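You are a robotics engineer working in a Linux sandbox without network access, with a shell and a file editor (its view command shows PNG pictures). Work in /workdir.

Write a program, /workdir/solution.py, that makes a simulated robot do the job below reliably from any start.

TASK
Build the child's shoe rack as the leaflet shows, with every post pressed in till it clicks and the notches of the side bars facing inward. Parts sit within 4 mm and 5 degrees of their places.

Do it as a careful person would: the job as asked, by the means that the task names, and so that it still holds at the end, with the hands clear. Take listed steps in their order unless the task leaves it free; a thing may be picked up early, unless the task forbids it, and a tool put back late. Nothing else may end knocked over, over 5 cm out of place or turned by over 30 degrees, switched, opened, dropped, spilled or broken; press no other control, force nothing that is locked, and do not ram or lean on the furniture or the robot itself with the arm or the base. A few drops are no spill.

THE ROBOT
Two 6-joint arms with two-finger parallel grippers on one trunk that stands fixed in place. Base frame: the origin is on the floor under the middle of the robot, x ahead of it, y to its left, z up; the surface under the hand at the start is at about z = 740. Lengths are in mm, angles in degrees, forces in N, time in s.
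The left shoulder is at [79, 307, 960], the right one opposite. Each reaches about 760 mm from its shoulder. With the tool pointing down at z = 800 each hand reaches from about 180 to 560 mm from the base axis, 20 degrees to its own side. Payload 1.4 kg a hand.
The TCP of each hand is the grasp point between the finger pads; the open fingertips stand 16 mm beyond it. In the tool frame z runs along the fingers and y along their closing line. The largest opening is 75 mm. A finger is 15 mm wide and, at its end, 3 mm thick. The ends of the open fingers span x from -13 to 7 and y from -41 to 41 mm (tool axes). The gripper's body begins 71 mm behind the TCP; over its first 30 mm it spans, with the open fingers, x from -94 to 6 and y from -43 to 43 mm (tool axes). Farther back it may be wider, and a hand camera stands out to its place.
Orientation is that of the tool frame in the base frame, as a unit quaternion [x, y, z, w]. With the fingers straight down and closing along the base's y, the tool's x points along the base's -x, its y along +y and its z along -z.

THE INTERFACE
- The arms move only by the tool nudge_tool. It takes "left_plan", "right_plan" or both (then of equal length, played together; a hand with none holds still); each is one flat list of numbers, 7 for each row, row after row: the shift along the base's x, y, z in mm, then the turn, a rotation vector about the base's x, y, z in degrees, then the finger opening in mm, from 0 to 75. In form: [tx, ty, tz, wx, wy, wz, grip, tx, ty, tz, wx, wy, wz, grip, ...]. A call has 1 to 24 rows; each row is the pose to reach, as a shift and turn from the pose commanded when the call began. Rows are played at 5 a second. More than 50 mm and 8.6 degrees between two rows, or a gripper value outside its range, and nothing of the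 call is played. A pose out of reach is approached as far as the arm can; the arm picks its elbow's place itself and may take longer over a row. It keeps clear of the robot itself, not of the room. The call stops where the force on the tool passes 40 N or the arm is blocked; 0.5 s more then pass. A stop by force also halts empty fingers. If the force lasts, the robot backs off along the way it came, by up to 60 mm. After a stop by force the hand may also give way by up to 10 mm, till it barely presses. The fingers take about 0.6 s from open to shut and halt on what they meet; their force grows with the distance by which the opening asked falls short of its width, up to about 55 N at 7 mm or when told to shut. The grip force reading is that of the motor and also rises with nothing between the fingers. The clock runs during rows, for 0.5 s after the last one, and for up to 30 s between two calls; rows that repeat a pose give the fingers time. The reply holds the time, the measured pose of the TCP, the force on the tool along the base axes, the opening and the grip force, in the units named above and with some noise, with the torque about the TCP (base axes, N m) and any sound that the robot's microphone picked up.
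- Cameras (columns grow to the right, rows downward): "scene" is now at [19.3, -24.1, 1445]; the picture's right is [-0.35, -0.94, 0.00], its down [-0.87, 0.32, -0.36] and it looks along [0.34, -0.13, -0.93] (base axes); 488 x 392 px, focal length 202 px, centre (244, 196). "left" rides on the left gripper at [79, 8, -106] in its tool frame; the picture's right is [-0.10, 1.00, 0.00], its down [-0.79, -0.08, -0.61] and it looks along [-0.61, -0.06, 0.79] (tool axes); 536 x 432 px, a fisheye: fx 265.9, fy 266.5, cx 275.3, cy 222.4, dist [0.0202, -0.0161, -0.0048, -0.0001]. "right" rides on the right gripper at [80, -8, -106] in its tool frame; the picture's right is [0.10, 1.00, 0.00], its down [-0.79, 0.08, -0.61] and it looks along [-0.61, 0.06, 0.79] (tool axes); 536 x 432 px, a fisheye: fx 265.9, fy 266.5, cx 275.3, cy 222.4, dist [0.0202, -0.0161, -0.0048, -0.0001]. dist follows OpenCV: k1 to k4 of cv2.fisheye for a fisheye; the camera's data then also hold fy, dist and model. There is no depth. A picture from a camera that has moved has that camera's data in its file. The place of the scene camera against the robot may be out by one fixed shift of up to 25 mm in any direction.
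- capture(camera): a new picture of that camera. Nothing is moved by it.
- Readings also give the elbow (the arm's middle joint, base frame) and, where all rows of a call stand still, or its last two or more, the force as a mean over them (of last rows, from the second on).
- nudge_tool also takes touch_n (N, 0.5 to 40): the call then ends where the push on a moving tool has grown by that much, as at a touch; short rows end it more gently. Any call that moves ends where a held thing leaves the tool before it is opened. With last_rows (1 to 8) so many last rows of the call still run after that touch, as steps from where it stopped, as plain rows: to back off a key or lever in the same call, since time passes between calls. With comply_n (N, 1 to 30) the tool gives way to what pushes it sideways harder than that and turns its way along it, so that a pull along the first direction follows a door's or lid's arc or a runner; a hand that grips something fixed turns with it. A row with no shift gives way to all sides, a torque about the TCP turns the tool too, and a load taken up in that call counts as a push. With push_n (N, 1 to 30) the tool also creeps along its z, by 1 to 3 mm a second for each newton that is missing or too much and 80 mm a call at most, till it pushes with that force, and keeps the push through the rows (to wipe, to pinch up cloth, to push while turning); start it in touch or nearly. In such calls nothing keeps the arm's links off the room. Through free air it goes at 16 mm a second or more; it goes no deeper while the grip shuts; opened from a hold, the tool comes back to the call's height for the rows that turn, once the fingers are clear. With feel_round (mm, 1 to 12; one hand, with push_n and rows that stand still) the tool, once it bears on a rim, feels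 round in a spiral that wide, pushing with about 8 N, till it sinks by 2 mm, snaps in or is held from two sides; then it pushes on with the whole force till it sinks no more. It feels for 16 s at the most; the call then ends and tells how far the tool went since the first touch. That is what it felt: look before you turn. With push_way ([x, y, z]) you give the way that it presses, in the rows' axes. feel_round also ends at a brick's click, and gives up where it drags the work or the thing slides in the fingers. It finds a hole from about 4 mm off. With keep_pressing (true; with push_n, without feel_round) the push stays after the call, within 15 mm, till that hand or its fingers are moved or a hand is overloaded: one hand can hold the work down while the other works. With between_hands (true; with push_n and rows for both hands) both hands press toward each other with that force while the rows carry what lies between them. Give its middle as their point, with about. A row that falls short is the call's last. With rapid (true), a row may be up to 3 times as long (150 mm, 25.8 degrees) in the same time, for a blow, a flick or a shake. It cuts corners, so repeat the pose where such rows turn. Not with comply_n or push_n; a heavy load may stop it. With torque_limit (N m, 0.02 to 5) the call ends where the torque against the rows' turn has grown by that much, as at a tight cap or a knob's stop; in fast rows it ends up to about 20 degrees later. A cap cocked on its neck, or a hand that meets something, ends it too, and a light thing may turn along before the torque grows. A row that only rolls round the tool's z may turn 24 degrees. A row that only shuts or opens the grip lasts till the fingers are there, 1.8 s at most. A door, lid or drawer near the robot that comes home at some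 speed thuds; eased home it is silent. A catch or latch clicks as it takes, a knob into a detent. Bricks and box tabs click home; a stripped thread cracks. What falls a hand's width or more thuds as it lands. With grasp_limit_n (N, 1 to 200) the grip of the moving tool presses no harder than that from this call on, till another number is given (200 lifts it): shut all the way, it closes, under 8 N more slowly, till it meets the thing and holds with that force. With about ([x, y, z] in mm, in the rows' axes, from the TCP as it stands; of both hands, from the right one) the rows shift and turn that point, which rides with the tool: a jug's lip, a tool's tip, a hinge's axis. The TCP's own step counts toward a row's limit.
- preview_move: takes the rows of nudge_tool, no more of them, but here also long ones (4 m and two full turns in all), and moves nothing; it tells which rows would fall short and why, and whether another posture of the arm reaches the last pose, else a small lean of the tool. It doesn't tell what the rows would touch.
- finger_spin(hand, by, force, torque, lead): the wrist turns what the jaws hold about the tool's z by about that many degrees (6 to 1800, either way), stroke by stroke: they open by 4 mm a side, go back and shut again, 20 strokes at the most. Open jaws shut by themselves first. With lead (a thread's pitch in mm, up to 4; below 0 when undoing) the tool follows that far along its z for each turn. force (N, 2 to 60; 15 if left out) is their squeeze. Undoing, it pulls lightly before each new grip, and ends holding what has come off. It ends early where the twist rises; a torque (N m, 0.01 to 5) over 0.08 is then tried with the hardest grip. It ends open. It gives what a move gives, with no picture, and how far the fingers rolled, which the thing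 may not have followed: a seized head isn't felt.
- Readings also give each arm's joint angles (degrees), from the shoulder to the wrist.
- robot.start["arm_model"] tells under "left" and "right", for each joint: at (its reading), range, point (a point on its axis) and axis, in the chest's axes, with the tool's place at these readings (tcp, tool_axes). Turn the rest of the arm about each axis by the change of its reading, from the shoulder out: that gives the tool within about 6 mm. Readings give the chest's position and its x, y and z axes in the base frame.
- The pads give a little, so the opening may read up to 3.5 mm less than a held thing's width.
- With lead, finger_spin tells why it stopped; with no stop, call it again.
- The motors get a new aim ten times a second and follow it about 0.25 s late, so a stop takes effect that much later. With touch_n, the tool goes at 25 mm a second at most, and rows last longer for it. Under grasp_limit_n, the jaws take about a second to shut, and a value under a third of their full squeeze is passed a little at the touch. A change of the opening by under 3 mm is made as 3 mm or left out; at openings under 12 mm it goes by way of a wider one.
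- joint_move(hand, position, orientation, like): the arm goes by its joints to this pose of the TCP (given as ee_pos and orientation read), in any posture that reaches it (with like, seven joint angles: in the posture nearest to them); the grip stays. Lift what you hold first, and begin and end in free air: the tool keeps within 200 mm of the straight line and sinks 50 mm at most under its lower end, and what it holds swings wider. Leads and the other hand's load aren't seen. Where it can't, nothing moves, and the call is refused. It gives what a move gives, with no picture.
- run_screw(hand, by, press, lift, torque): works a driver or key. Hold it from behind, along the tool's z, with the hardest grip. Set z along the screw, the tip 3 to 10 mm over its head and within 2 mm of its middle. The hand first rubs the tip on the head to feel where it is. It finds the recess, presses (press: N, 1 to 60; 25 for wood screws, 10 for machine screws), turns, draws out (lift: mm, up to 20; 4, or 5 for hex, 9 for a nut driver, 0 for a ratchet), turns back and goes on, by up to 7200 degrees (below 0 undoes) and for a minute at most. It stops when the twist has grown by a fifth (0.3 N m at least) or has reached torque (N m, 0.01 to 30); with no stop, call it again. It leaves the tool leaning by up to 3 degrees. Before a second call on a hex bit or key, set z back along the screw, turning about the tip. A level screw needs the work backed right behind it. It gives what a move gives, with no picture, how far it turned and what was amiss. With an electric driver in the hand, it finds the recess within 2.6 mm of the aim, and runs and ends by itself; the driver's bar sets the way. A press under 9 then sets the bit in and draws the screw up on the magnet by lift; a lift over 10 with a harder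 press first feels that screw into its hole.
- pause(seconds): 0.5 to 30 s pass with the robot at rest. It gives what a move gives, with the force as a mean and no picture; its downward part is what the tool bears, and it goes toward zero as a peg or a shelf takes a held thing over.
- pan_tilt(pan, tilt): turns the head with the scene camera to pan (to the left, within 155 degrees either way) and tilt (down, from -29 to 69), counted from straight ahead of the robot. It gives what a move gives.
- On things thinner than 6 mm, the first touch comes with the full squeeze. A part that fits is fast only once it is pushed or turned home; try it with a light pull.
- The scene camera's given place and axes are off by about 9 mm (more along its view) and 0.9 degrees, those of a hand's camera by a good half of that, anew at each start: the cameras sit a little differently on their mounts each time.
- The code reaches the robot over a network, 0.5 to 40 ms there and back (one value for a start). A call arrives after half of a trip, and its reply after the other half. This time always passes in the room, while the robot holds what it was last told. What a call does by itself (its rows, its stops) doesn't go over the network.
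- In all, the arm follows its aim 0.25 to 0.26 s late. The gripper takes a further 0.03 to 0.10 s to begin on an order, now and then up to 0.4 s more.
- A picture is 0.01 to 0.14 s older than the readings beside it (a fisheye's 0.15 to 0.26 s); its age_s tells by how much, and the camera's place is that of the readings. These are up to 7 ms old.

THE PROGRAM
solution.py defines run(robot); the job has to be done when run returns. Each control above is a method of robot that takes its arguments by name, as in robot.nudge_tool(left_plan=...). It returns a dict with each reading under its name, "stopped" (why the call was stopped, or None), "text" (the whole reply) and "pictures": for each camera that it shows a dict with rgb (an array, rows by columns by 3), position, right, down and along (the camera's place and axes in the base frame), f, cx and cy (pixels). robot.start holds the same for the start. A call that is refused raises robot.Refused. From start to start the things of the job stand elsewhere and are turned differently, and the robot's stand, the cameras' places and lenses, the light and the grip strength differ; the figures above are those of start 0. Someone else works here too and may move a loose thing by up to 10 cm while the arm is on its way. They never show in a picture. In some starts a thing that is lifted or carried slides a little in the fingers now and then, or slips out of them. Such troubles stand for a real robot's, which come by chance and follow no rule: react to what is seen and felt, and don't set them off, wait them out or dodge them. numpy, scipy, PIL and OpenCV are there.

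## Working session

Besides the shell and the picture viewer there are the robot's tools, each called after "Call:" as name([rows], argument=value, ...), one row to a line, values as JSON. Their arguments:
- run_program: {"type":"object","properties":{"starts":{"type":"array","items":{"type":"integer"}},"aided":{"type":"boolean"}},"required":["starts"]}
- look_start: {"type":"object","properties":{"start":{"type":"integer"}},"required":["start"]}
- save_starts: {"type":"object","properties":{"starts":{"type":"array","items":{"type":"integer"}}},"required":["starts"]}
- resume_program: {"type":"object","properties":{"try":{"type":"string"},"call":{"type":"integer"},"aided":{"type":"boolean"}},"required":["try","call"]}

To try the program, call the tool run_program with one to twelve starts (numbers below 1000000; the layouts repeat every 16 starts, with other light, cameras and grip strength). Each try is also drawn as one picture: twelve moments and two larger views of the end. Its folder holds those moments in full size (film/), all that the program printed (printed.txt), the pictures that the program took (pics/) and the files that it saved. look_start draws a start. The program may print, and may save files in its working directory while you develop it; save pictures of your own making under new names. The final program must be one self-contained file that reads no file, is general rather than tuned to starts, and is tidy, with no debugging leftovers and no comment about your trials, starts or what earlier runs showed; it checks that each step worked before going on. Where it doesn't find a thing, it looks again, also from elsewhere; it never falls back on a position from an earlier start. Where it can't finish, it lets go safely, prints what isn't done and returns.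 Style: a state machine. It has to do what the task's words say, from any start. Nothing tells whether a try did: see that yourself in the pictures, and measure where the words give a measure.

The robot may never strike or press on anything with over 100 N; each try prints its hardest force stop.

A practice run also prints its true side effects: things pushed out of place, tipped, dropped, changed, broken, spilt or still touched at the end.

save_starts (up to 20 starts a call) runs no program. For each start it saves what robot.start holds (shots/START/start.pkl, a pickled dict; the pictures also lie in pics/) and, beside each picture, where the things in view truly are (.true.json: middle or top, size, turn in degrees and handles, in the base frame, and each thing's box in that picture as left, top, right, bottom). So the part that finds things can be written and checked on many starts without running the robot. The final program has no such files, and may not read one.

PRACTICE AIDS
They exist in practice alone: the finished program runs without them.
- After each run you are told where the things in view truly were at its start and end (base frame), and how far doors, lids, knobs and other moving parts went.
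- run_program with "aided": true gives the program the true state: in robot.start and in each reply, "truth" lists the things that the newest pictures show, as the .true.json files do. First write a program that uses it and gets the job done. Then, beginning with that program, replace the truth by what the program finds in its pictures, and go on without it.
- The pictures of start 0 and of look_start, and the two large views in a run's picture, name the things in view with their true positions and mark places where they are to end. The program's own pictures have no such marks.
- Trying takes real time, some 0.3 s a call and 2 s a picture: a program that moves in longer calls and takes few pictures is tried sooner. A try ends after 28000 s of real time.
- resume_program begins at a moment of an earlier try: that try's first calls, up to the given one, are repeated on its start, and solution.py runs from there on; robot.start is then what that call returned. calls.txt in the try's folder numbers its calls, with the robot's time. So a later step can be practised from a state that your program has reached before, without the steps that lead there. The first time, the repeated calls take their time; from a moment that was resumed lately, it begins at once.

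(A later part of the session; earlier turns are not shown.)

```bash
cd /workdir && cat dev/trace.py 2>/dev/null | head -150; cat t62.py; cat t60.py; ls runs/021_start0 | head; ls runs/021_start0/pics | wc -l
```

```text
np.set_printoptions(precision=1, suppress=True, linewidth=200)
NAMES = {'rail holder': HOLDER, 'bottom shelf': SHELF, 'rack post': POST, 'rack rail': RAIL, 'middle side bar': MIDDLE_BAR, 'top side bar': TOP_BAR}
LOG = open('trace.txt', 'w', buffering=1)
def log(*a): print(*a, file=LOG)
TIMES = collections.Counter()
class Proxy:
    def __init__(s, robot): s.robot, s.start, s.Refused, s.n, s.last, s.truth = robot, robot.start, robot.Refused, 0, None, None
    def __getattr__(s, name):
        def call(**kw):
            s.n += 1; t0 = time.time()
            r = getattr(s.robot, name)(**kw); TIMES[name] += time.time() - t0; TIMES[name + ' n'] += 1
            if r.get('truth'): s.truth = r['truth']
            if name == 'capture': s.last = r
            elif name == 'preview_move':
                if 'every row' not in r['text']: log('      PREVIEW', r['text'])
            else:
                ex = [l for l in r['text'].split('\n') if not l.startswith(('left_', 'right_', 'chest', 'head', 't:', 'truth')) and 'joints allow' not in l]
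                h = next((h for h in HANDS if h + '_plan' in kw), None)
                if h: log('      #%d t=%.0f' % (s.n, r['t']), h, len(kw[h + '_plan']) // 7, 'rows', np.array(r[h + '_ee_pos']), 'F', np.array(r[h + '_contact_force']), 'w', r[h + '_grip_width'], ' | '.join(ex)[:400])
            return r
        return call
def overlay(sight, view, fits, s=1.5):
    b = sight.belief; img = cv2.resize((255 * (view.rgb / 255) ** .8)[:, :, ::-1].astype(np.uint8), None, fx=s, fy=s, interpolation=cv2.INTER_CUBIC)
    for t in b.known():
        X = inv(b.camera(view.name)) @ b.where(t); P, o = sight.outline(view, t.kind, X, sight.surroundings(view.name, [t]))
        for u in (view.pixels(apply(X, P)) + .5) * s - .5: cv2.circle(img, tuple(np.round(u * 16).astype(int)), 10, (255, 0, 255), -1, cv2.LINE_AA, 4)
        if t.kind in BARS:
            u = (view.pixels(apply(X, [[0, 0, 34], [22, 0, 34]])) * s).astype(int); cv2.line(img, tuple(u[0]), tuple(u[1]), (0, 255, 255), 1)
        if fits.get(t) and len(P):
            u = (view.pixels(apply(X, P.mean(0))) * s).astype(int); cv2.putText(img, '%d' % (100 * fits[t].share), tuple(u), 0, .45, (0, 255, 0), 1)
    return img
def truth_errors(job):
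    b, out = job.belief, []
    def mid(t): return apply(b.where(t), t.kind.shape.ball[:3] * (t.kind is not SHELF) + [0, 0, 13 * (t.kind is SHELF)])
    for t in [b.shelf] + ([job.move.part] if job.move else []) + ([b.things[2]] if job.seat.kind is RAIL else []):
        c = [np.array(x['centre']) for x in job.robot.truth or [] if NAMES.get(x['name']) is t.kind]
        if t.pose is not None and c: d = min((mid(t) - x for x in c), key=norm); out.append(f'{t.kind.name} {d}')
    return '; '.join(out)
FITS = {}
_follow, _look, _press, _hover = Sight.follow, Job.look, Arm.press, Job.hover
def follow(s, view, t):
    FITS[t] = f = _follow(s, view, t); return f
def look(s, hand):
    n = s.robot.n + 1; FITS.clear(); dump_obj(s, f'snaps/look{n:03d}.pkl'); t0 = time.process_time()
    v = _look(s, hand); b = s.belief
    log(f'    look #{n} {hand} {time.process_time() - t0:.1f}s known {len(b.known())}', ' '.join(f'{t.kind.name[:2]}{b.things.index(t)}:{f.share * 100:.0f}/{f.count}' for t, f in FITS.items() if f), '|', truth_errors(s))
    p = s.move and s.move.part
    if p and p.hand and s.move.action == 'fit': log('       misfit', s.misfit(p, b.shelf.pose @ s.seat.pose).ravel(), 'unsure %.2f' % s.unsure(p))
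    if s.robot.truth: pickle.dump(s.robot.truth, open(f'snaps/truth{n:03d}.pkl', 'wb'))
    if p and p.built: log('       seat misfit', s.misfit(p, b.shelf.pose @ s.seat.pose).ravel(), 'unsure z %.2f' % s.unsure(p, [2]))
    cv2.imwrite(f'over/{n:03d}.jpg', overlay(s.sight, v, FITS)); return v
def press(s, q, point, force): log('     press', force); _press(s, q, point, force)
def hover(s, arm, T, place, good=0.0):
    _hover(s, arm, T, place, good); log('       hovered', s.misfit(s.belief.held(arm.hand), place).ravel())
Sight.follow, Job.look, Arm.press, Job.hover = follow, look, press, hover
def wrap(name, f):
    def state(s):
        m = s.move
        if name not in ('recover',) or True: dump_obj(s, f'snaps/state{s.robot.n:03d}_{name}.pkl')
        log(f'#{s.robot.n} {name}: {s.seat.name}', (m.hand, round(float(m.cost), 1), m.tool[:3, 3], m.tool[:3, 2]) if m and name in ('pick', 'fit', 'hand_over', 'set_down') else '')
        try: return f(s)
        except Trouble as t: log('  TROUBLE', t); raise
    setattr(Job, name, state)
for _n in STATES: wrap(_n, getattr(Job, _n))
def run(robot):
    os.makedirs('snaps', exist_ok=True); os.makedirs('over', exist_ok=True); robot = Proxy(robot); t0 = time.time()
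    if RESUME:
        job = load_obj(RESUME, robot); name = os.path.basename(RESUME); robot.n = int(name[5:8])
        st = pickle.load(open('/workdir/shots/0/start.pkl', 'rb')); job.planner.fields = Planner(job.belief, job.room, job.sight, st).fields
        job.run(name[9:-4])
    else: Job(robot).run()
    print('calls', robot.n, 'real', round(time.time() - t0), {k: round(v) for k, v in TIMES.items()})
calls.txt
film
film.png
over
pics
printed.txt
snaps
solution.py
trace.txt
310cat: t62.py: No such file or directory
cat: t60.py: No such file or directory
```

```bash
cd /workdir && cat dev/t62.py; cat dev/t60.py; cat dev/t61.py; cat dev/fake.py; cat dev/ed.py; cat runs/021_start0/printed.txt | tail -40; ls
```

```text
from common import *
# t62 run:n ... zoomed replay round the seat
def replay(run,n):
    job=snap(run,n); b=job.belief; h,p=picture(job.folder,n); F={}
    f0=job.sight.follow
    def follow(v,t): F[t]=f=f0(v,t); return f
    job.sight.follow=follow
    class R:
        def capture(s,camera): return {'pictures':{h:p}}
    job.robot=R(); job.arms[h].wait=lambda:None
    v=job.look(h); return job,v,F
def zoom(job,v,F,point,half=50,s=5):
    b=job.belief; u=v.pixels(apply(inv(b.camera(v.name)),point)); img=cv2.resize((255*(v.rgb/255)**.7)[:,:,::-1].astype(np.uint8),None,fx=s,fy=s,interpolation=cv2.INTER_CUBIC)
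    for t in b.known():
        X=inv(b.camera(v.name))@b.where(t); P,o=job.sight.outline(v,t.kind,X,job.sight.surroundings(v.name,[t]))
        for w in (v.pixels(apply(X,P))+.5)*s-.5: cv2.circle(img,tuple(np.round(w*16).astype(int)),20,(255,0,255),-1,cv2.LINE_AA,4)
    img=cv2.copyMakeBorder(img,*[2*half*s]*4,0); x,y=(np.clip(u,-half,[536+half,432+half])*s).astype(int)+2*half*s
    return img[y-half*s:y+half*s,x-half*s:x+half*s].copy()
if __name__=='__main__':
    ims=[]
    for a in sys.argv[1:]:
        run,ns=a.split(':')
        for n in map(int,ns.split(',')):
            job,v,F=replay(run,n); b=job.belief; p=job.move.part
            print(run,n,' '.join(f'{t.kind.name[:2]}{b.things.index(t)}:{f.share*100:.0f}/{f.count}' for t,f in F.items() if f))
            im=zoom(job,v,F,apply(b.shelf.pose@job.seat.pose,[0,0,-25 if p.kind is POST else 10]),50 if p.kind is POST else 83,5 if p.kind is POST else 3); cv2.putText(im,f'{run}:{n}{v.name[0]}',(5,15),0,.5,(0,255,255),1); ims.append(im)
    mont(ims,'/workdir/v/a.png',3,1)
from common import *
import re
np.set_printoptions(precision=1)
def true_shelf(truth, job):
    s=next((x for x in truth if x['name']=='bottom shelf'),None)
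    return s and at(s['centre'][0],s['centre'][1],740)@turn('z',s['yaw']+(180 if abs((s['yaw']-heading(job.belief.shelf.pose[:3,0])+180)%360-180)>90 else 0))
for run in sys.argv[1:]:
    f=folder(run); print('==',run); S=None
    names=sorted(glob.glob(f+'/snaps/look*.pkl')+glob.glob(f+'/snaps/state*.pkl'),key=lambda x:(int(re.findall(r'\d{3}',os.path.basename(x))[0]),os.path.getmtime(x)))
    for a,nx in zip(names,names[1:]):
        base=os.path.basename(a); n=int(re.findall(r'\d{3}',base)[0])
        if base.startswith('state'):
            if 'fit' in base:
                j=load_obj(a)
                if j.move.part.kind is RAIL: print(base,j.seat.name,j.move.hand,'grasp',np.round(inv(j.move.part.pose)[:3,3]))
            continue
        j=load_obj(nx); b=j.belief; p=j.move and j.move.part
        if not p or p.kind is not RAIL or p.pose is None: continue
        truth=pickle.load(open(f'{f}/snaps/truth{n:03d}.pkl','rb')); S0=true_shelf(truth,j); S=S if S0 is None else S0
        j0=load_obj(a)
        if not (p.hand or p.built): continue
        b0=j0.belief; p0=j0.move.part
        def rel(T,S): 
            X=inv(S)@T; ax=X[:3,2]*np.sign(X[0,2]); return np.r_[X[:3,3]-j.seat.pose[:3,3],160*ax[1:]]
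        # belief after the look at the arm's posture of the look
        after=(b.kin[p.hand].forward(b0.q[p.hand]+b.joint_error(p.hand,b0.q[p.hand],b0.lean[p.hand]))@p.pose) if p.hand else p.pose
        c=[x for x in truth if x['name']=='rack rail']
        if not c or p0.pose is None: continue
        t=min(c,key=lambda x:norm(np.array(x['centre'])-b0.where(p0)[:3,3]))
        r=t['tilt']*DEG; ext=np.diff(t['foot_top_z'])[0]; 
        best=min(np.arange(0,30,.05),key=lambda d:abs(320*np.sin(d*DEG)+12*np.cos(d*DEG)*(abs(np.cos(r))+abs(np.sin(r)))-ext))
        Tt=at(*t['centre'])@turn('z',t['yaw'])@turn('y',90)
        Sb=at(*S[:3,3])@pose(b.shelf.pose[:3,:3],0)
        tr=rel(Tt,Sb); tr[4]=160*np.sin(best*DEG)
        print(f'  {n} {picture(f,n)[0][0]} {"held" if p.hand else "lies"} before',rel(b0.where(p0),b0.shelf.pose),'after',rel(after,b.shelf.pose),'TRUE',tr)
from common import *
np.set_printoptions(precision=1,floatmode='fixed',sign=' ')
for run in sys.argv[1:]:
    f=folder(run); print('==',run); S=true_shelves(f); ev=events(f); line=None
    for a,nx in zip(ev,ev[1:]):
        base=os.path.basename(a); n=number(a)
        if base.startswith('state'):
            if line: print(line,'OK' if 'secure' in base else 'FAIL'); line=None
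            if 'fit' in base:
                j=load_obj(a)
                if j.move.part.kind is not RAIL: line=f'{j.seat.name[:22]:22} {j.move.hand[0]}'
            continue
        if not line: continue
        j=load_obj(nx); b=j.belief; p=j.move.part; j0=load_obj(a); b0=j0.belief
        if not p.hand: continue
        after=(b.kin[p.hand].forward(b0.q[p.hand]+b.joint_error(p.hand,b0.q[p.hand],b0.lean[p.hand]))@p.pose)
        c=[x for x in truth_of(f,n) if NAMES.get(x['name']) is p.kind]
        if not c: continue
        t=min(c,key=lambda x:norm(np.array(x['centre'])-middle(p.kind,after)))
        e=apply(inv(b.shelf.pose),middle(p.kind,after))-apply(inv(S[n]),t['centre'])
        if norm(e)<30: line+=f" | {n}{picture(f,n)[0][0]} {e} t{np.arccos(abs((inv(b.shelf.pose)@after)[2,2]))/DEG:.0f}/{min(t['tilt'],180-t['tilt'])}"
from common import *
import traceback
LAY=pickle.load(open('/workdir/dev/layouts.pkl','rb'))
class Fake:
    class Refused(Exception): pass
    def __init__(s,n):
        s.start=pickle.load(open(f'/workdir/shots/{n}/start.pkl','rb')); s.k={h:Kinematics(s.start,h) for h in HANDS}
        s.q={h:np.array(s.start[h+'_joint angles'])[JOINTS]*DEG for h in HANDS}; s.cmd={h:s.k[h].forward(s.q[h]) for h in HANDS}; s.w={h:75. for h in HANDS}; s.calls=s.pics=s.rows=0; s.pressing=False; s.worst=(99,); s.rng=np.random.default_rng(n)
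    def preview_move(s,**kw): return {'text':'every row is in reach'}
    def capture(s,camera): s.pics+=1; return {'pictures':s.start['pictures']}
    def nudge_tool(s,**kw):
        (k,plan),=kw.items(); h=k[:-5]; rows=np.reshape(plan,(-1,7)); s.calls+=1; s.rows+=len(rows); kin=s.k[h]; arm=s.job.arms[h]; last=s.cmd[h]; b=s.job.belief
        assert len(rows)<=24 and np.isfinite(rows).all()
        noise=s.rng.normal(0,.35,3)
        for r in rows:
            T=pose(expm(r[3:6]*DEG)@s.cmd[h][:3,:3],s.cmd[h][:3,3]+r[:3]+noise); d=between(last,T); last=T
            assert norm(d[:3])<50 and norm(d[3:])<8.6*DEG,d
            a=kin.inverse(T)
            if kin.margin(a)<-0.5 and (np.isnan(a).any() or np.minimum(a-kin.limits[:,0],kin.limits[:,1]-a).min()<0): print('   ROW OUT OF REACH',s.job.state,h,a/DEG); a=np.nan_to_num(a,nan=0)+np.isnan(a)*s.q[h]
            f=Arm.FRICTION+np.eye(6)[1]*.085*DEG*abs(kin.weight_torque(s.q[h])[1]); a=a-(arm.rest(s.q[h])-arm.middle-s.q[h])
            if not s.pressing: s.q[h]=np.clip(s.q[h],a-f,a+f)
            if s.job.room.low is not None and not s.pressing:
                m=s.job.move; ig=[m.part] if m and not m.part.hand==h else []
                c=s.job.room.clearance(h,s.q[h]+b.joint_error(h,s.q[h],arm.sides),s.w[h],None,ig)
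                if c<s.worst[0]: s.worst=(round(float(c)),s.job.state,s.job.seat.name,h)
        s.cmd[h]=last; g=rows[-1,6]
        if g>0: s.w[h]=g
        elif s.w[h]>28:
            p=s.job.move.part; y=np.abs(s.k[h].forward(s.q[h])[:3,1]@b.where(p)[:3,:3]); s.w[h]=(p.kind.width if p.kind.round or y[0]>y[2] else 25)-3
        return s.pause(0)
    def pause(s,seconds):
        r={'text':'','stopped':None}
        for h in HANDS:
            T=s.k[h].forward(s.q[h]); q=np.zeros(7); q[JOINTS]=s.q[h]/DEG
            r.update({h+'_joint angles':q,h+'_ee_pos':T[:3,3],h+'_orientation':Rotation.from_matrix(T[:3,:3]).as_quat(),h+'_grip_width':s.w[h]})
        return r
def run(n,flip=0,verbose=False,prepare=None):
    L=LAY[n]; rb=Fake(n); job=rb.job=Job(rb); b=job.belief; t0=time.time(); log=[]
    def discover(view,depths):
        if b.shelf.pose is None: b.put(b.shelf,L['shelf'],spread(1,.1))
        elif b.things[1].pose is None:
            for t,k in zip(b.things[1:3],('block','holder')):
                b.put(t,L[k],spread(1,.1)); kind,slots,d=STORES[t.kind]
                for p,x in zip(b.of(kind),slots[::-1]): b.put(p,t.pose@x,d,t)
            for p,x in zip(b.of(RAIL)[::-1],L['loose rails']): b.put(p,x,spread(1,.1))
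            for kind,k in((MIDDLE_BAR,'middle'),(TOP_BAR,'top')):
                for i,(p,x) in enumerate(zip(b.of(kind),L[k])): b.put(p,x@turn('z',180*(flip>>i&1)),spread(1,.1))
            if prepare: prepare(job)
    def follow(view,t):
        X=inv(b.camera(view.name))@b.where(t); P,o=job.sight.outline(view,t.kind,X,job.sight.surroundings(view.name,[t]))
        if len(P)<12: return
        uv,nn,mv=view.linearise(X,P,o); J=(nn[:,None]@mv)[:,0]; H=J.T@J*4*min(1,80/len(J)); H=np.linalg.inv(np.eye(6)+H@(spread([.9,.9,.3],.15) if t.kind is RAIL else spread(.2,.15)))@H
        b.observe_thing(view.name,t,Fit(X,H,np.zeros(6),1,len(P))); t.seen+=1
    job.sight.discover=discover; job.sight.follow=follow; job.sight.back_of_table=lambda v:L['wall'][[0,2]]; job.sight.find_fingers=lambda h,v:True
    for a in job.arms.values():
        def press(q,p,f,a=a): rb.pressing=True; Arm.press(a,q,p,f); a.clicks+=1
        def relax(q,a=a): Arm.relax(a,q); rb.pressing=False
        a.press,a.relax=press,relax
    for name in 'survey choose review search pick carry hand_over set_down fit secure press inspect recover finish'.split():
        def wrap(name=name,f=getattr(job,name)):
            job.state=name; t=time.time(); m=job.move
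            if name in('pick','hand_over','set_down','fit'): log.append((m.part.kind.name[0].upper() if name=='pick' else '')+name[0]+m.hand[0]+('%.0f'%m.cost if name in('pick','fit') else ''))
            r=f()
            if verbose: print('  ',job.seat.name,name,'%.1fs'%(time.time()-t),rb.calls,rb.pics,job.move and (job.move.hand,round(job.move.cost,1),job.move.tool[:3,3],job.move.tool[:3,2]))
            return r
        setattr(job,name,wrap)
    try: job.run()
    except Exception: traceback.print_exc()
    print(f'L{n}',f'{time.time()-t0:.0f}s calls',rb.calls,'pics',rb.pics,'rows',rb.rows,'worst',rb.worst,' '.join(log),flush=True)
    return job
if __name__=='__main__':
    for a in sys.argv[2:]: run(int(a),int(sys.argv[1][0]),'v' in sys.argv[1])
def sub(path,*pairs):
    path='/workdir/'+path; s=open(path).read()
    for a,b in zip(pairs[::2],pairs[1::2]):
        if isinstance(a,tuple):
            i=s.index(a[0]); j=s.index(a[1],i); s=s[:i]+b+s[j:]
        else:
            assert s.count(a)==1,(s.count(a),a); s=s.replace(a,b)
    open(path,'w').write(s)
lower near right post, fit: the post doesn't go in
upper middle rail, secure: the rail has not sunk into its place
upper near rail, secure: the rail has not sunk into its place
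upper near rail, choose: no hand can bring a rail there
upper near rail, choose: no hand can bring a rail there
upper near rail, choose: no hand can bring a rail there
upper near rail, choose: no hand can bring a rail there
upper near rail, choose: no hand can bring a rail there
upper near rail, choose: no hand can bring a rail there
upper near rail, choose: no hand can bring a rail there
Not done: upper near rail
calls 812 real 2258 {'preview_move': 142, 'preview_move n': 139, 'nudge_tool': 1532, 'nudge_tool n': 370, 'capture': 222, 'capture n': 152, 'pause': 233, 'pause n': 151}
build.py
dev
mk.sh
mont.py
pics
runs
shots
solution.py
src
start0
v
```

View /workdir/runs/021_start0/film.png

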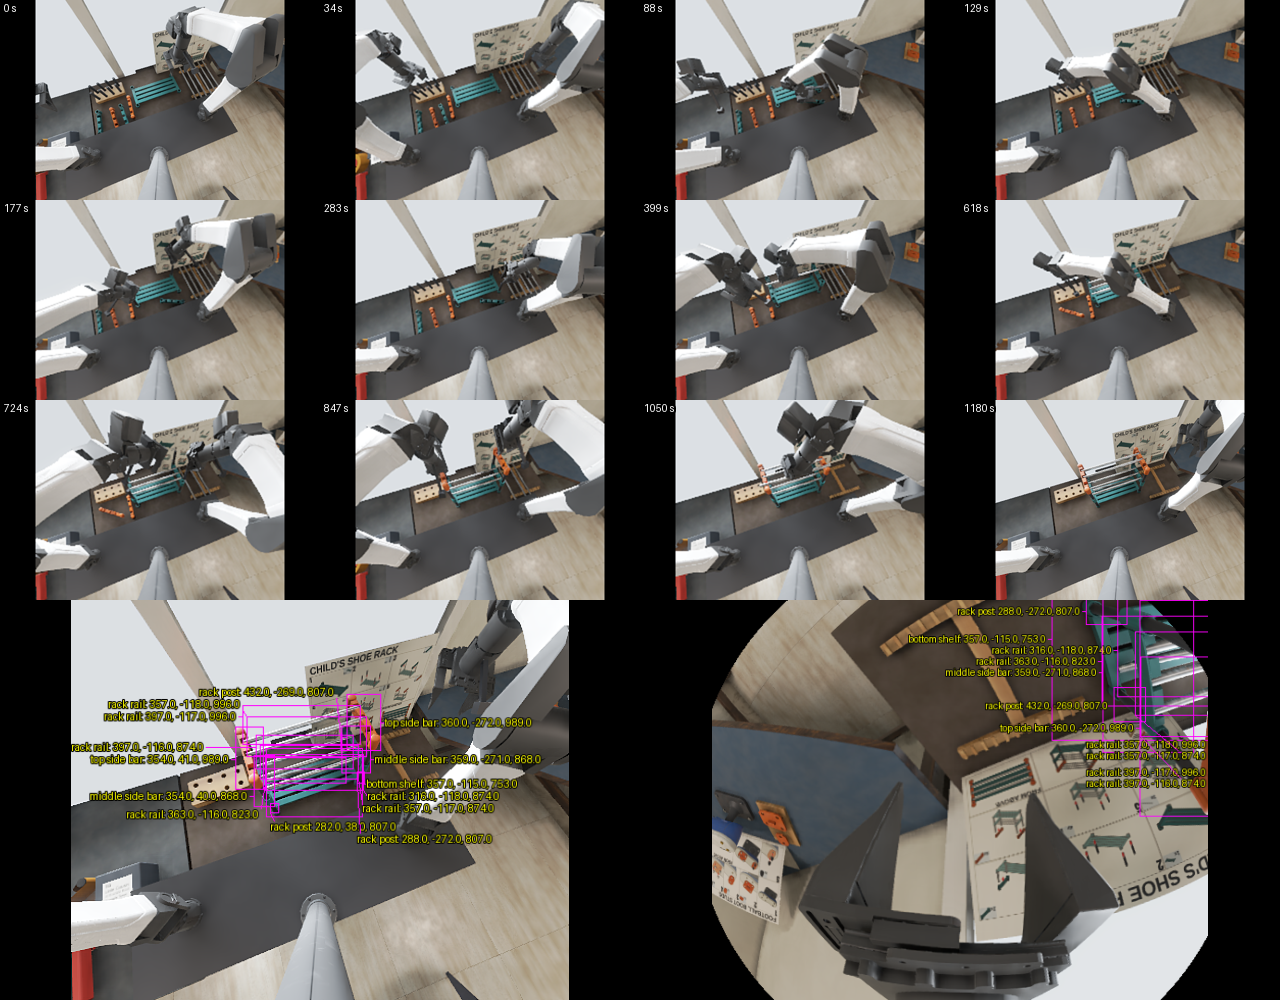

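```bash
cd /workdir && grep -h -i "slip\|thud\|heard" runs/021_*/trace.txt | sed 's/.*\(heard.*\)/\1/' | sort | uniq -c | sort -rn | head -20; python dev/t60.py 21.0 2>&1 | head -90
```

```text
     23 heard: snap
      2 heard: thud | stops so far: 1
      1 heard: snap | stops so far: 1 | stopped in row 6 (left hand): the arm was blocked; the commanded pose is now the measured one
== 21.0
  254 r held before [-443.6   80.1 -113.8  160.     0.7] after [-443.3   77.3  -57.9  160.    -0.3] TRUE [-443.4   79.5 -115.3  160.     0.3]
state258_fit.pkl lower far rail right grasp [-7.  0. -4.]
  264 r held before [ 5.9 40.7 53.5  0.   7.7] after [ 5.2 42.  52.6  0.5  7.1] TRUE [ 5.4 42.9 51.   0.4  8. ]
  268 l held before [ 5.2 42.5 51.9  0.7  7. ] after [ 7.7 42.4 49.7  0.2  5.4] TRUE [ 5.4 43.9 50.  -0.   7.4]
  272 l held before [ 7.6 42.7 49.   0.3  5.2] after [ 7.1 42.5 49.  -0.4  5.1] TRUE [ 5.4 43.9 49.   0.   7.4]
  276 l held before [ 7.  42.8 48.3 -0.4  5. ] after [ 6.8 43.  49.  -0.5  3.5] TRUE [ 5.3 43.9 49.   0.2  7. ]
  279 l held before [ 5.1 -1.2 35.6 -0.2  8.8] after [ 5.1 -1.4 36.1  0.7 12.4] TRUE [ 3.6 -1.1 36.1  0.3 12.3]
  287 l lies before [ 0.  0.  0. -0.  0.] after [-0.  -1.5  1.9  0.2 -0.2] TRUE [-1.4  0.9  0.1  0.5  0.1]
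  289 r lies before [-0.  -1.5  1.9  0.2 -0.2] after [-2.5 -0.3  2.5  0.3 -0.1] TRUE [-1.4  0.9  0.1  0.4  0.1]
  293 l lies before [-2.5 -0.3  2.5  0.3 -0.1] after [-0.4 -0.2  2.3  0.2  0.1] TRUE [-1.4  0.9  0.1  0.3  0.1]
  297 r lies before [-0.4 -0.2  2.3  0.2  0.1] after [ 0.  0.  0. -0.  0.] TRUE [-1.4  0.9  0.1  0.3  0.1]
  301 r held before [-401.7   38.5 -113.9  160.     0.7] after [-402.3   36.5  -57.3  160.    -1. ] TRUE [-399.4   38.3 -115.1  160.     0.1]
state305_fit.pkl lower middle rail right grasp [-4. -0. -4.]
  311 r held before [ 5.9 41.3 54.2  0.8  7.4] after [ 3.7 42.4 53.   1.3  6.3] TRUE [ 5.  43.6 50.8  0.8  7.1]
  315 l held before [ 3.4 42.6 52.2  1.2  6.2] after [ 8.1 42.5 49.1  0.8 13.4] TRUE [ 5.1 43.6 49.8  0.5  6.7]
  318 l held before [ 7.8  0.3 36.8 -0.1  8.7] after [11.4  0.  39.5  0.2  8. ] TRUE [ 5.5  1.5 39.   0.4  2.7]
  326 l lies before [ 0.  0.  0. -0.  0.] after [-0.  -0.6  0.5 -1.   0.9] TRUE [-1.6  1.5  0.   0.3  0.1]
  328 r lies before [-0.  -0.6  0.5 -1.   0.9] after [-2.3  0.2  1.1 -0.   1.5] TRUE [-1.6  1.5  0.   0.2  0.1]
  332 l lies before [-2.3  0.2  1.1 -0.   1.5] after [-1.  -0.   1.9  0.   0.9] TRUE [-1.6  1.5  0.  -0.   0.1]
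  336 r lies before [-1.  -0.   1.9  0.   0.9] after [ 0.  0.  0. -0.  0.] TRUE [-1.6  1.5  0.   0.2  0.1]
  340 r held before [-276.3   -4.7 -114.   160.     0.7] after [-276.5   -5.7  -60.8  160.     0.5] TRUE [-277.4   -5.  -115.3  160.     0.1]
state344_fit.pkl lower near rail right grasp [-7. -0. -5.]
  349 r held before [ 6.5 39.8 54.2  0.7  8.3] after [ 4.2 39.7 53.1  0.6  7.3] TRUE [ 2.6 41.2 49.7  0.7  7.5]
  353 l held before [ 3.9 39.8 52.6  0.5  7.2] after [ 6.3 39.8 50.2  0.4  6.4] TRUE [ 2.9 42.2 49.7  0.3  7.5]
  356 l held before [ 7.2  0.9 36.8  0.1  9. ] after [ 7.5  0.8 36.7  0.2 13.3] TRUE [ 4.2  2.1 36.8  0.2 10.2]
  363 l lies before [ 0. -0.  0. -0.  0.] after [ 0.1 -0.2  0.1 -0.3  0.2] TRUE [-1.9  0.1 -0.1 -0.   0.1]
  365 r lies before [ 0.1 -0.2  0.1 -0.3  0.2] after [ 1.5 -1.5 -1.1 -0.1  0.2] TRUE [-1.9  0.1 -0.1  0.1  0.1]
  369 l lies before [ 1.5 -1.5 -1.1 -0.1  0.2] after [ 0. -0.  0. -0.  0.] TRUE [-1.9  0.1 -0.1  0.2  0.1]
  592 r held before [-237.    77.1 -236.4  160.     1. ] after [-236.5   77.3 -180.9  160.     0.3] TRUE [-236.4   75.5 -237.5  160.     0.1]
state597_fit.pkl upper far rail right grasp [-4. -0. -5.]
  604 r held before [ 6.  38.9 56.5  0.3  7.7] after [ 7.7 39.1 55.5  1.1  7.8] TRUE [ 8.8 41.5 53.   3.3  9.2]
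  608 l held before [ 7.8 39.4 55.4  1.5  7.9] after [10.2 39.1 54.3  0.4  6.7] TRUE [ 8.8 41.6 53.   3.5  9.2]
  612 l held before [10.3 39.2 54.2  0.5  6.8] after [10.8 39.1 52.9  2.   9.4] TRUE [ 8.7 42.5 53.   3.2  9.2]
  616 l held before [11.  39.4 52.7  2.2  9.3] after [10.8 39.9 52.5  2.1  9.1] TRUE [ 9.7 42.5 53.   3.2  9.2]
  620 l held before [ 5.6 -1.5 35.4  0.3  8.9] after [ 5.5 -1.7 36.2 -0.1  8.1] TRUE [ 4.1  0.5 37.1  0.4  8.7]
  628 l lies before [-0.  0.  0. -0.  0.] after [-0.  -1.6  1.1  3.4 -2.4] TRUE [-1.1  2.5  0.1 -0.3  0. ]
  630 r lies before [-0.  -1.6  1.1  3.4 -2.4] after [ 0.7 -1.4  1.1 -0.2 -4.5] TRUE [-1.   2.4  0.1  0.3  0. ]
  633 l lies before [ 0.7 -1.4  1.1 -0.2 -4.5] after [ 0.6 -1.4  1.3 -0.3 -5.7] TRUE [-1.   2.4  0.1  0.3  0. ]
  637 r lies before [ 0.6 -1.4  1.3 -0.3 -5.7] after [-0.  0.  0. -0. -0.] TRUE [-1.1  2.4  0.1  0.1  0. ]
  641 r held before [-317.4   38.4 -236.1  160.     0.9] after [-317.1   38.3 -183.6  159.9    2.4] TRUE [-316.4   36.5 -237.4  160.     0.1]
state646_fit.pkl upper middle rail right grasp [-5. -0. -7.]
  650 r held before [ 6.9 38.2 55.4  0.9  8.1] after [ 6.8 38.8 55.3  0.8  8.1] TRUE [ 8.4 42.  52.8 -0.1  8.4]
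  654 l held before [ 6.7 38.8 55.1  0.7  8.3] after [ 9.8 38.5 53.   0.8  8.5] TRUE [ 8.4 42.  52.8  0.1  8.4]
  657 l held before [ 6.6 -0.2 34.9  0.2  8.7] after [ 7.  -0.2 33.1  1.3 12.6] TRUE [ 5.6  3.  35.   0.2  8.4]
  665 l lies before [-0. -0.  0. -0. -0.] after [ 0.1 -1.3  2.2 -3.6  6.2] TRUE [-2.5  1.   0.   0.8  0.1]
  676 r held before [ 2.1 -2.   2.2  0.7  8.3] after [ 0.3 13.5 57.4  1.   8.3] TRUE [-2.5  1.   0.   0.6  0.1]
state681_fit.pkl upper middle rail right grasp [-2.  1. -6.]
  683 r held before [ 6.  40.2 55.7 -0.2  9.2] after [ 5.1 40.3 55.5 -0.3  9.2] TRUE [ 2.3 43.2 52.8 -2.5  1.3]
  686 l held before [ 5.1 40.3 55.4 -0.3  9.3] after [ 3.4 39.9 52.4 -2.3  1.4] TRUE [ 2.2 43.2 52.8 -2.4  1.3]
  689 l held before [ 4.9  0.3 35.1  0.3  7.5] after [ 5.1  0.3 35.3  0.3  7.4] TRUE [ 4.6  3.  36.   0.4  7.3]
  697 l lies before [ 0.  0.  0. -0.  0.] after [-0.   0.1 -0.3 -0.2  0.3] TRUE [-2.5  1.   0.   0.6  0.1]
  699 r lies before [-0.   0.1 -0.3 -0.2  0.3] after [-0.  0.  0. -0.  0.] TRUE [-2.5  1.   0.   0.6  0.1]
  704 r held before [-356.    -1.5 -236.   160.     1.1] after [-358.    -2.4 -180.4  160.     1.1] TRUE [-353.5   -4.6 -237.2  160.     0.1]
state709_fit.pkl upper near rail right grasp [-4.  0. -5.]
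  715 r held before [ 7.3 40.5 54.4  0.7  8.2] after [ 7.5 40.6 53.6  0.8  8. ] TRUE [11.1 43.6 51.6  0.4  8.7]
  719 l held before [ 7.6 40.6 53.4  0.6  7.9] after [ 6.9 39.8 44.1 -1.9 -3.6] TRUE [10.8 43.6 50.6  0.7  8.1]
  723 l held before [ 6.9 40.  43.8 -1.9 -3.6] after [-1.3 40.2 43.4 -1.7 -3.8] TRUE [10.8 43.6 50.6  0.7  8.1]
  726 l held before [-1.  40.5 43.2 -1.7 -3.9] after [-1.6 40.6 43.5 -3.4 -6.9] TRUE [10.9 43.6 50.6  0.7  8.1]
  729 l held before [ 6.  -0.2 38.   0.1  8.2] after [ 5.1 -0.3 36.  -2.1  2.1] TRUE [17.3  3.5 46.8  6.3 23. ]
  738 l lies before [ 0. -0.  0. -0.  0.] after [-0.  0.  0. -0.  0.] TRUE [ -2.4 -39.4   0.    1.    0.1]
  740 r lies before [-0.  0.  0. -0.  0.] after [-0.  0.  0. -0.  0.] TRUE [ -2.4 -39.4   0.    0.7   0.1]
  744 l lies before [-0.  0.  0. -0.  0.] after [-0.  0.  0. -0.  0.] TRUE [ -2.4 -39.4   0.    0.8   0.1]
  748 r lies before [-0.  0.  0. -0.  0.] after [ 0.  0.  6. -0.  0.] TRUE [ -2.4 -39.4   0.    0.8   0.1]
  750 l lies before [ 0.  0.  6. -0.  0.] after [ 7.2  7.6 -0.7 -0.4 -0.7] TRUE [ -2.4 -39.4   0.    0.8   0.1]
  752 r lies before [ 7.2  7.6 -0.7 -0.4 -0.7] after [ 7.3  7.7 -0.7 -0.4 -0.7] TRUE [ -2.4 -39.4   0.    0.8   0.1]
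  756 l lies before [ 7.3  7.7 -0.7 -0.4 -0.7] after [ 7.3  7.6 -0.7 -0.4 -0.7] TRUE [ -2.4 -39.4   0.    0.9   0.1]
```

```bash
cd /workdir && cat > dev/t64.py <<'E'
from common import *
from t62 import replay, zoom
ims=[]
for a in sys.argv[1:]:
    run,ns=a.split(':')
    for n in map(int,ns.split(',')):
        job=snap(run,n); h,p=picture(job.folder,n); im=(255*(p['rgb']/255)**.8)[:,:,::-1].astype(np.uint8).copy(); cv2.putText(im,f'{run}:{n}{h[0]}',(5,15),0,.5,(0,255,255),1); ims.append(im)
mont(ims,'/workdir/v/a.png',3,1)
E
python dev/t64.py 21.0:264,287,289,604,628,630,650,665,740
```

```text
(no output)
```

View /workdir/v/a.png

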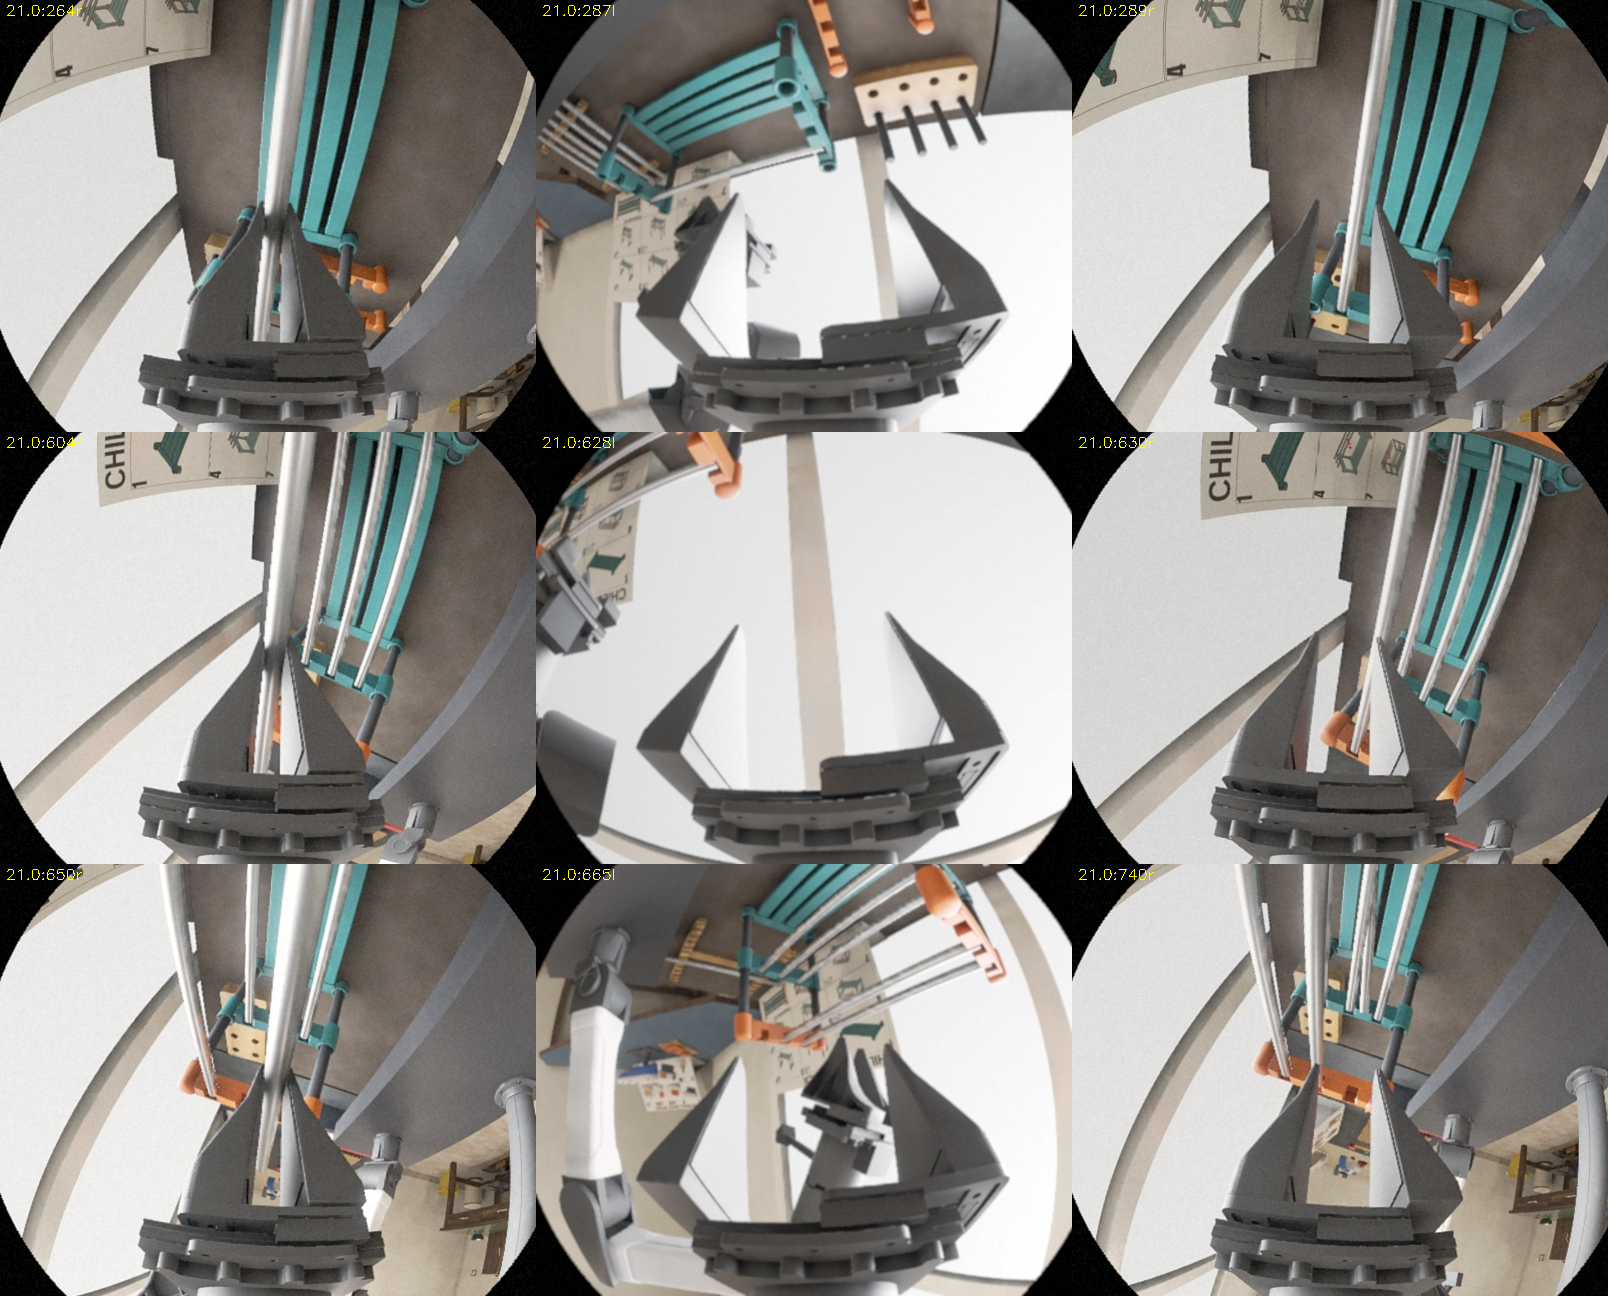

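```bash
cd /workdir && cat > dev/t65.py <<'E'
from common import *
# compares shape variants by the edge residuals in recorded looks
import random
random.seed(0)
looks=[]
for run in ('21.0','21.2','21.3','21.5'):
    f=folder(run); ev=events(f); L=[(a,nx) for a,nx in zip(ev,ev[1:]) if 'look' in os.path.basename(a) and 'look' in os.path.basename(nx) or 'look' in os.path.basename(a)]
    looks+=[(run,number(a)) for a,nx in random.sample(L,22)]
from t62 import replay
data=[]
for run,n in looks:
    job,v,F=replay(run,n)
    for t,f in F.items():
        if f and f.share>.8 and f.count>60 and t.kind in (SHELF,*BARS): data.append((job.sight,v,t.kind,f.pose,job.sight.surroundings(v.name,[t])))
print(len(data),collections.Counter(d[2].name for d in data))
def variant(sx,sy,r,wall=-6):
    lib.SOCKET_X,lib.SOCKET_Y=sx,sy; lib.SOCKETS=[(x,y) for x in(-sx,sx) for y in(-sy,sy)]
    for k,s in((SHELF,lib.shelf_shape()),(MIDDLE_BAR,lib.bar_shape(False)),(TOP_BAR,lib.bar_shape(True))):
        t=s.tubes.copy(); t[:,4]=r
        k.shape=Shape(s.boxes.reshape(-1,6),t,s.domes,s.holes,s.step)
    out=collections.defaultdict(list)
    for sight,v,k,X,sur in data:
        f=sight.fit(v,k,X,spread(1.5,.5),sur)
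        P,o=sight.outline(v,k,f.pose,sur); uv,nn,mv=v.linearise(f.pose,P,o); off,found=v.edges(uv,nn,k.colour,np.full(len(uv),2.5))
        r0=off-np.median(off[found]); out[k.name].append(np.mean(found*np.exp(-r0**2/2/.5**2)))
        tube=np.abs(P[:,1])>62; out[k.name+' tube off'].append(np.median(r0[found&tube]) if (found&tube).sum()>5 else 0)
    print(sx,sy,r,{k:round(float(np.mean(x)),3) for k,x in out.items()},flush=True)
for a in((155.8,72.5,12.5),(155,72,12.5),(155,72,13),(155,72.5,12.5),(155.8,72,12.5),(155,72,12.75)): variant(*a)
E
python dev/t65.py
```

```text
186 Counter({'top bar': 68, 'middle bar': 64, 'shelf': 54})
155.8 72.5 12.5 {'top bar': 0.785, 'top bar tube off': -0.013, 'middle bar': 0.765, 'middle bar tube off': -0.04, 'shelf': 0.785, 'shelf tube off': 0.238}
155 72 12.5 {'top bar': 0.786, 'top bar tube off': 0.007, 'middle bar': 0.765, 'middle bar tube off': -0.027, 'shelf': 0.784, 'shelf tube off': 0.27}
155 72 13 {'top bar': 0.772, 'top bar tube off': -0.081, 'middle bar': 0.74, 'middle bar tube off': -0.132, 'shelf': 0.784, 'shelf tube off': 0.103}
155 72.5 12.5 {'top bar': 0.785, 'top bar tube off': -0.011, 'middle bar': 0.765, 'middle bar tube off': -0.042, 'shelf': 0.781, 'shelf tube off': 0.18}
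155.8 72 12.5 {'top bar': 0.786, 'top bar tube off': 0.008, 'middle bar': 0.766, 'middle bar tube off': -0.024, 'shelf': 0.783, 'shelf tube off': 0.298}
155 72 12.75 {'top bar': 0.781, 'top bar tube off': -0.024, 'middle bar': 0.755, 'middle bar tube off': -0.076, 'shelf': 0.78, 'shelf tube off': 0.187}
```

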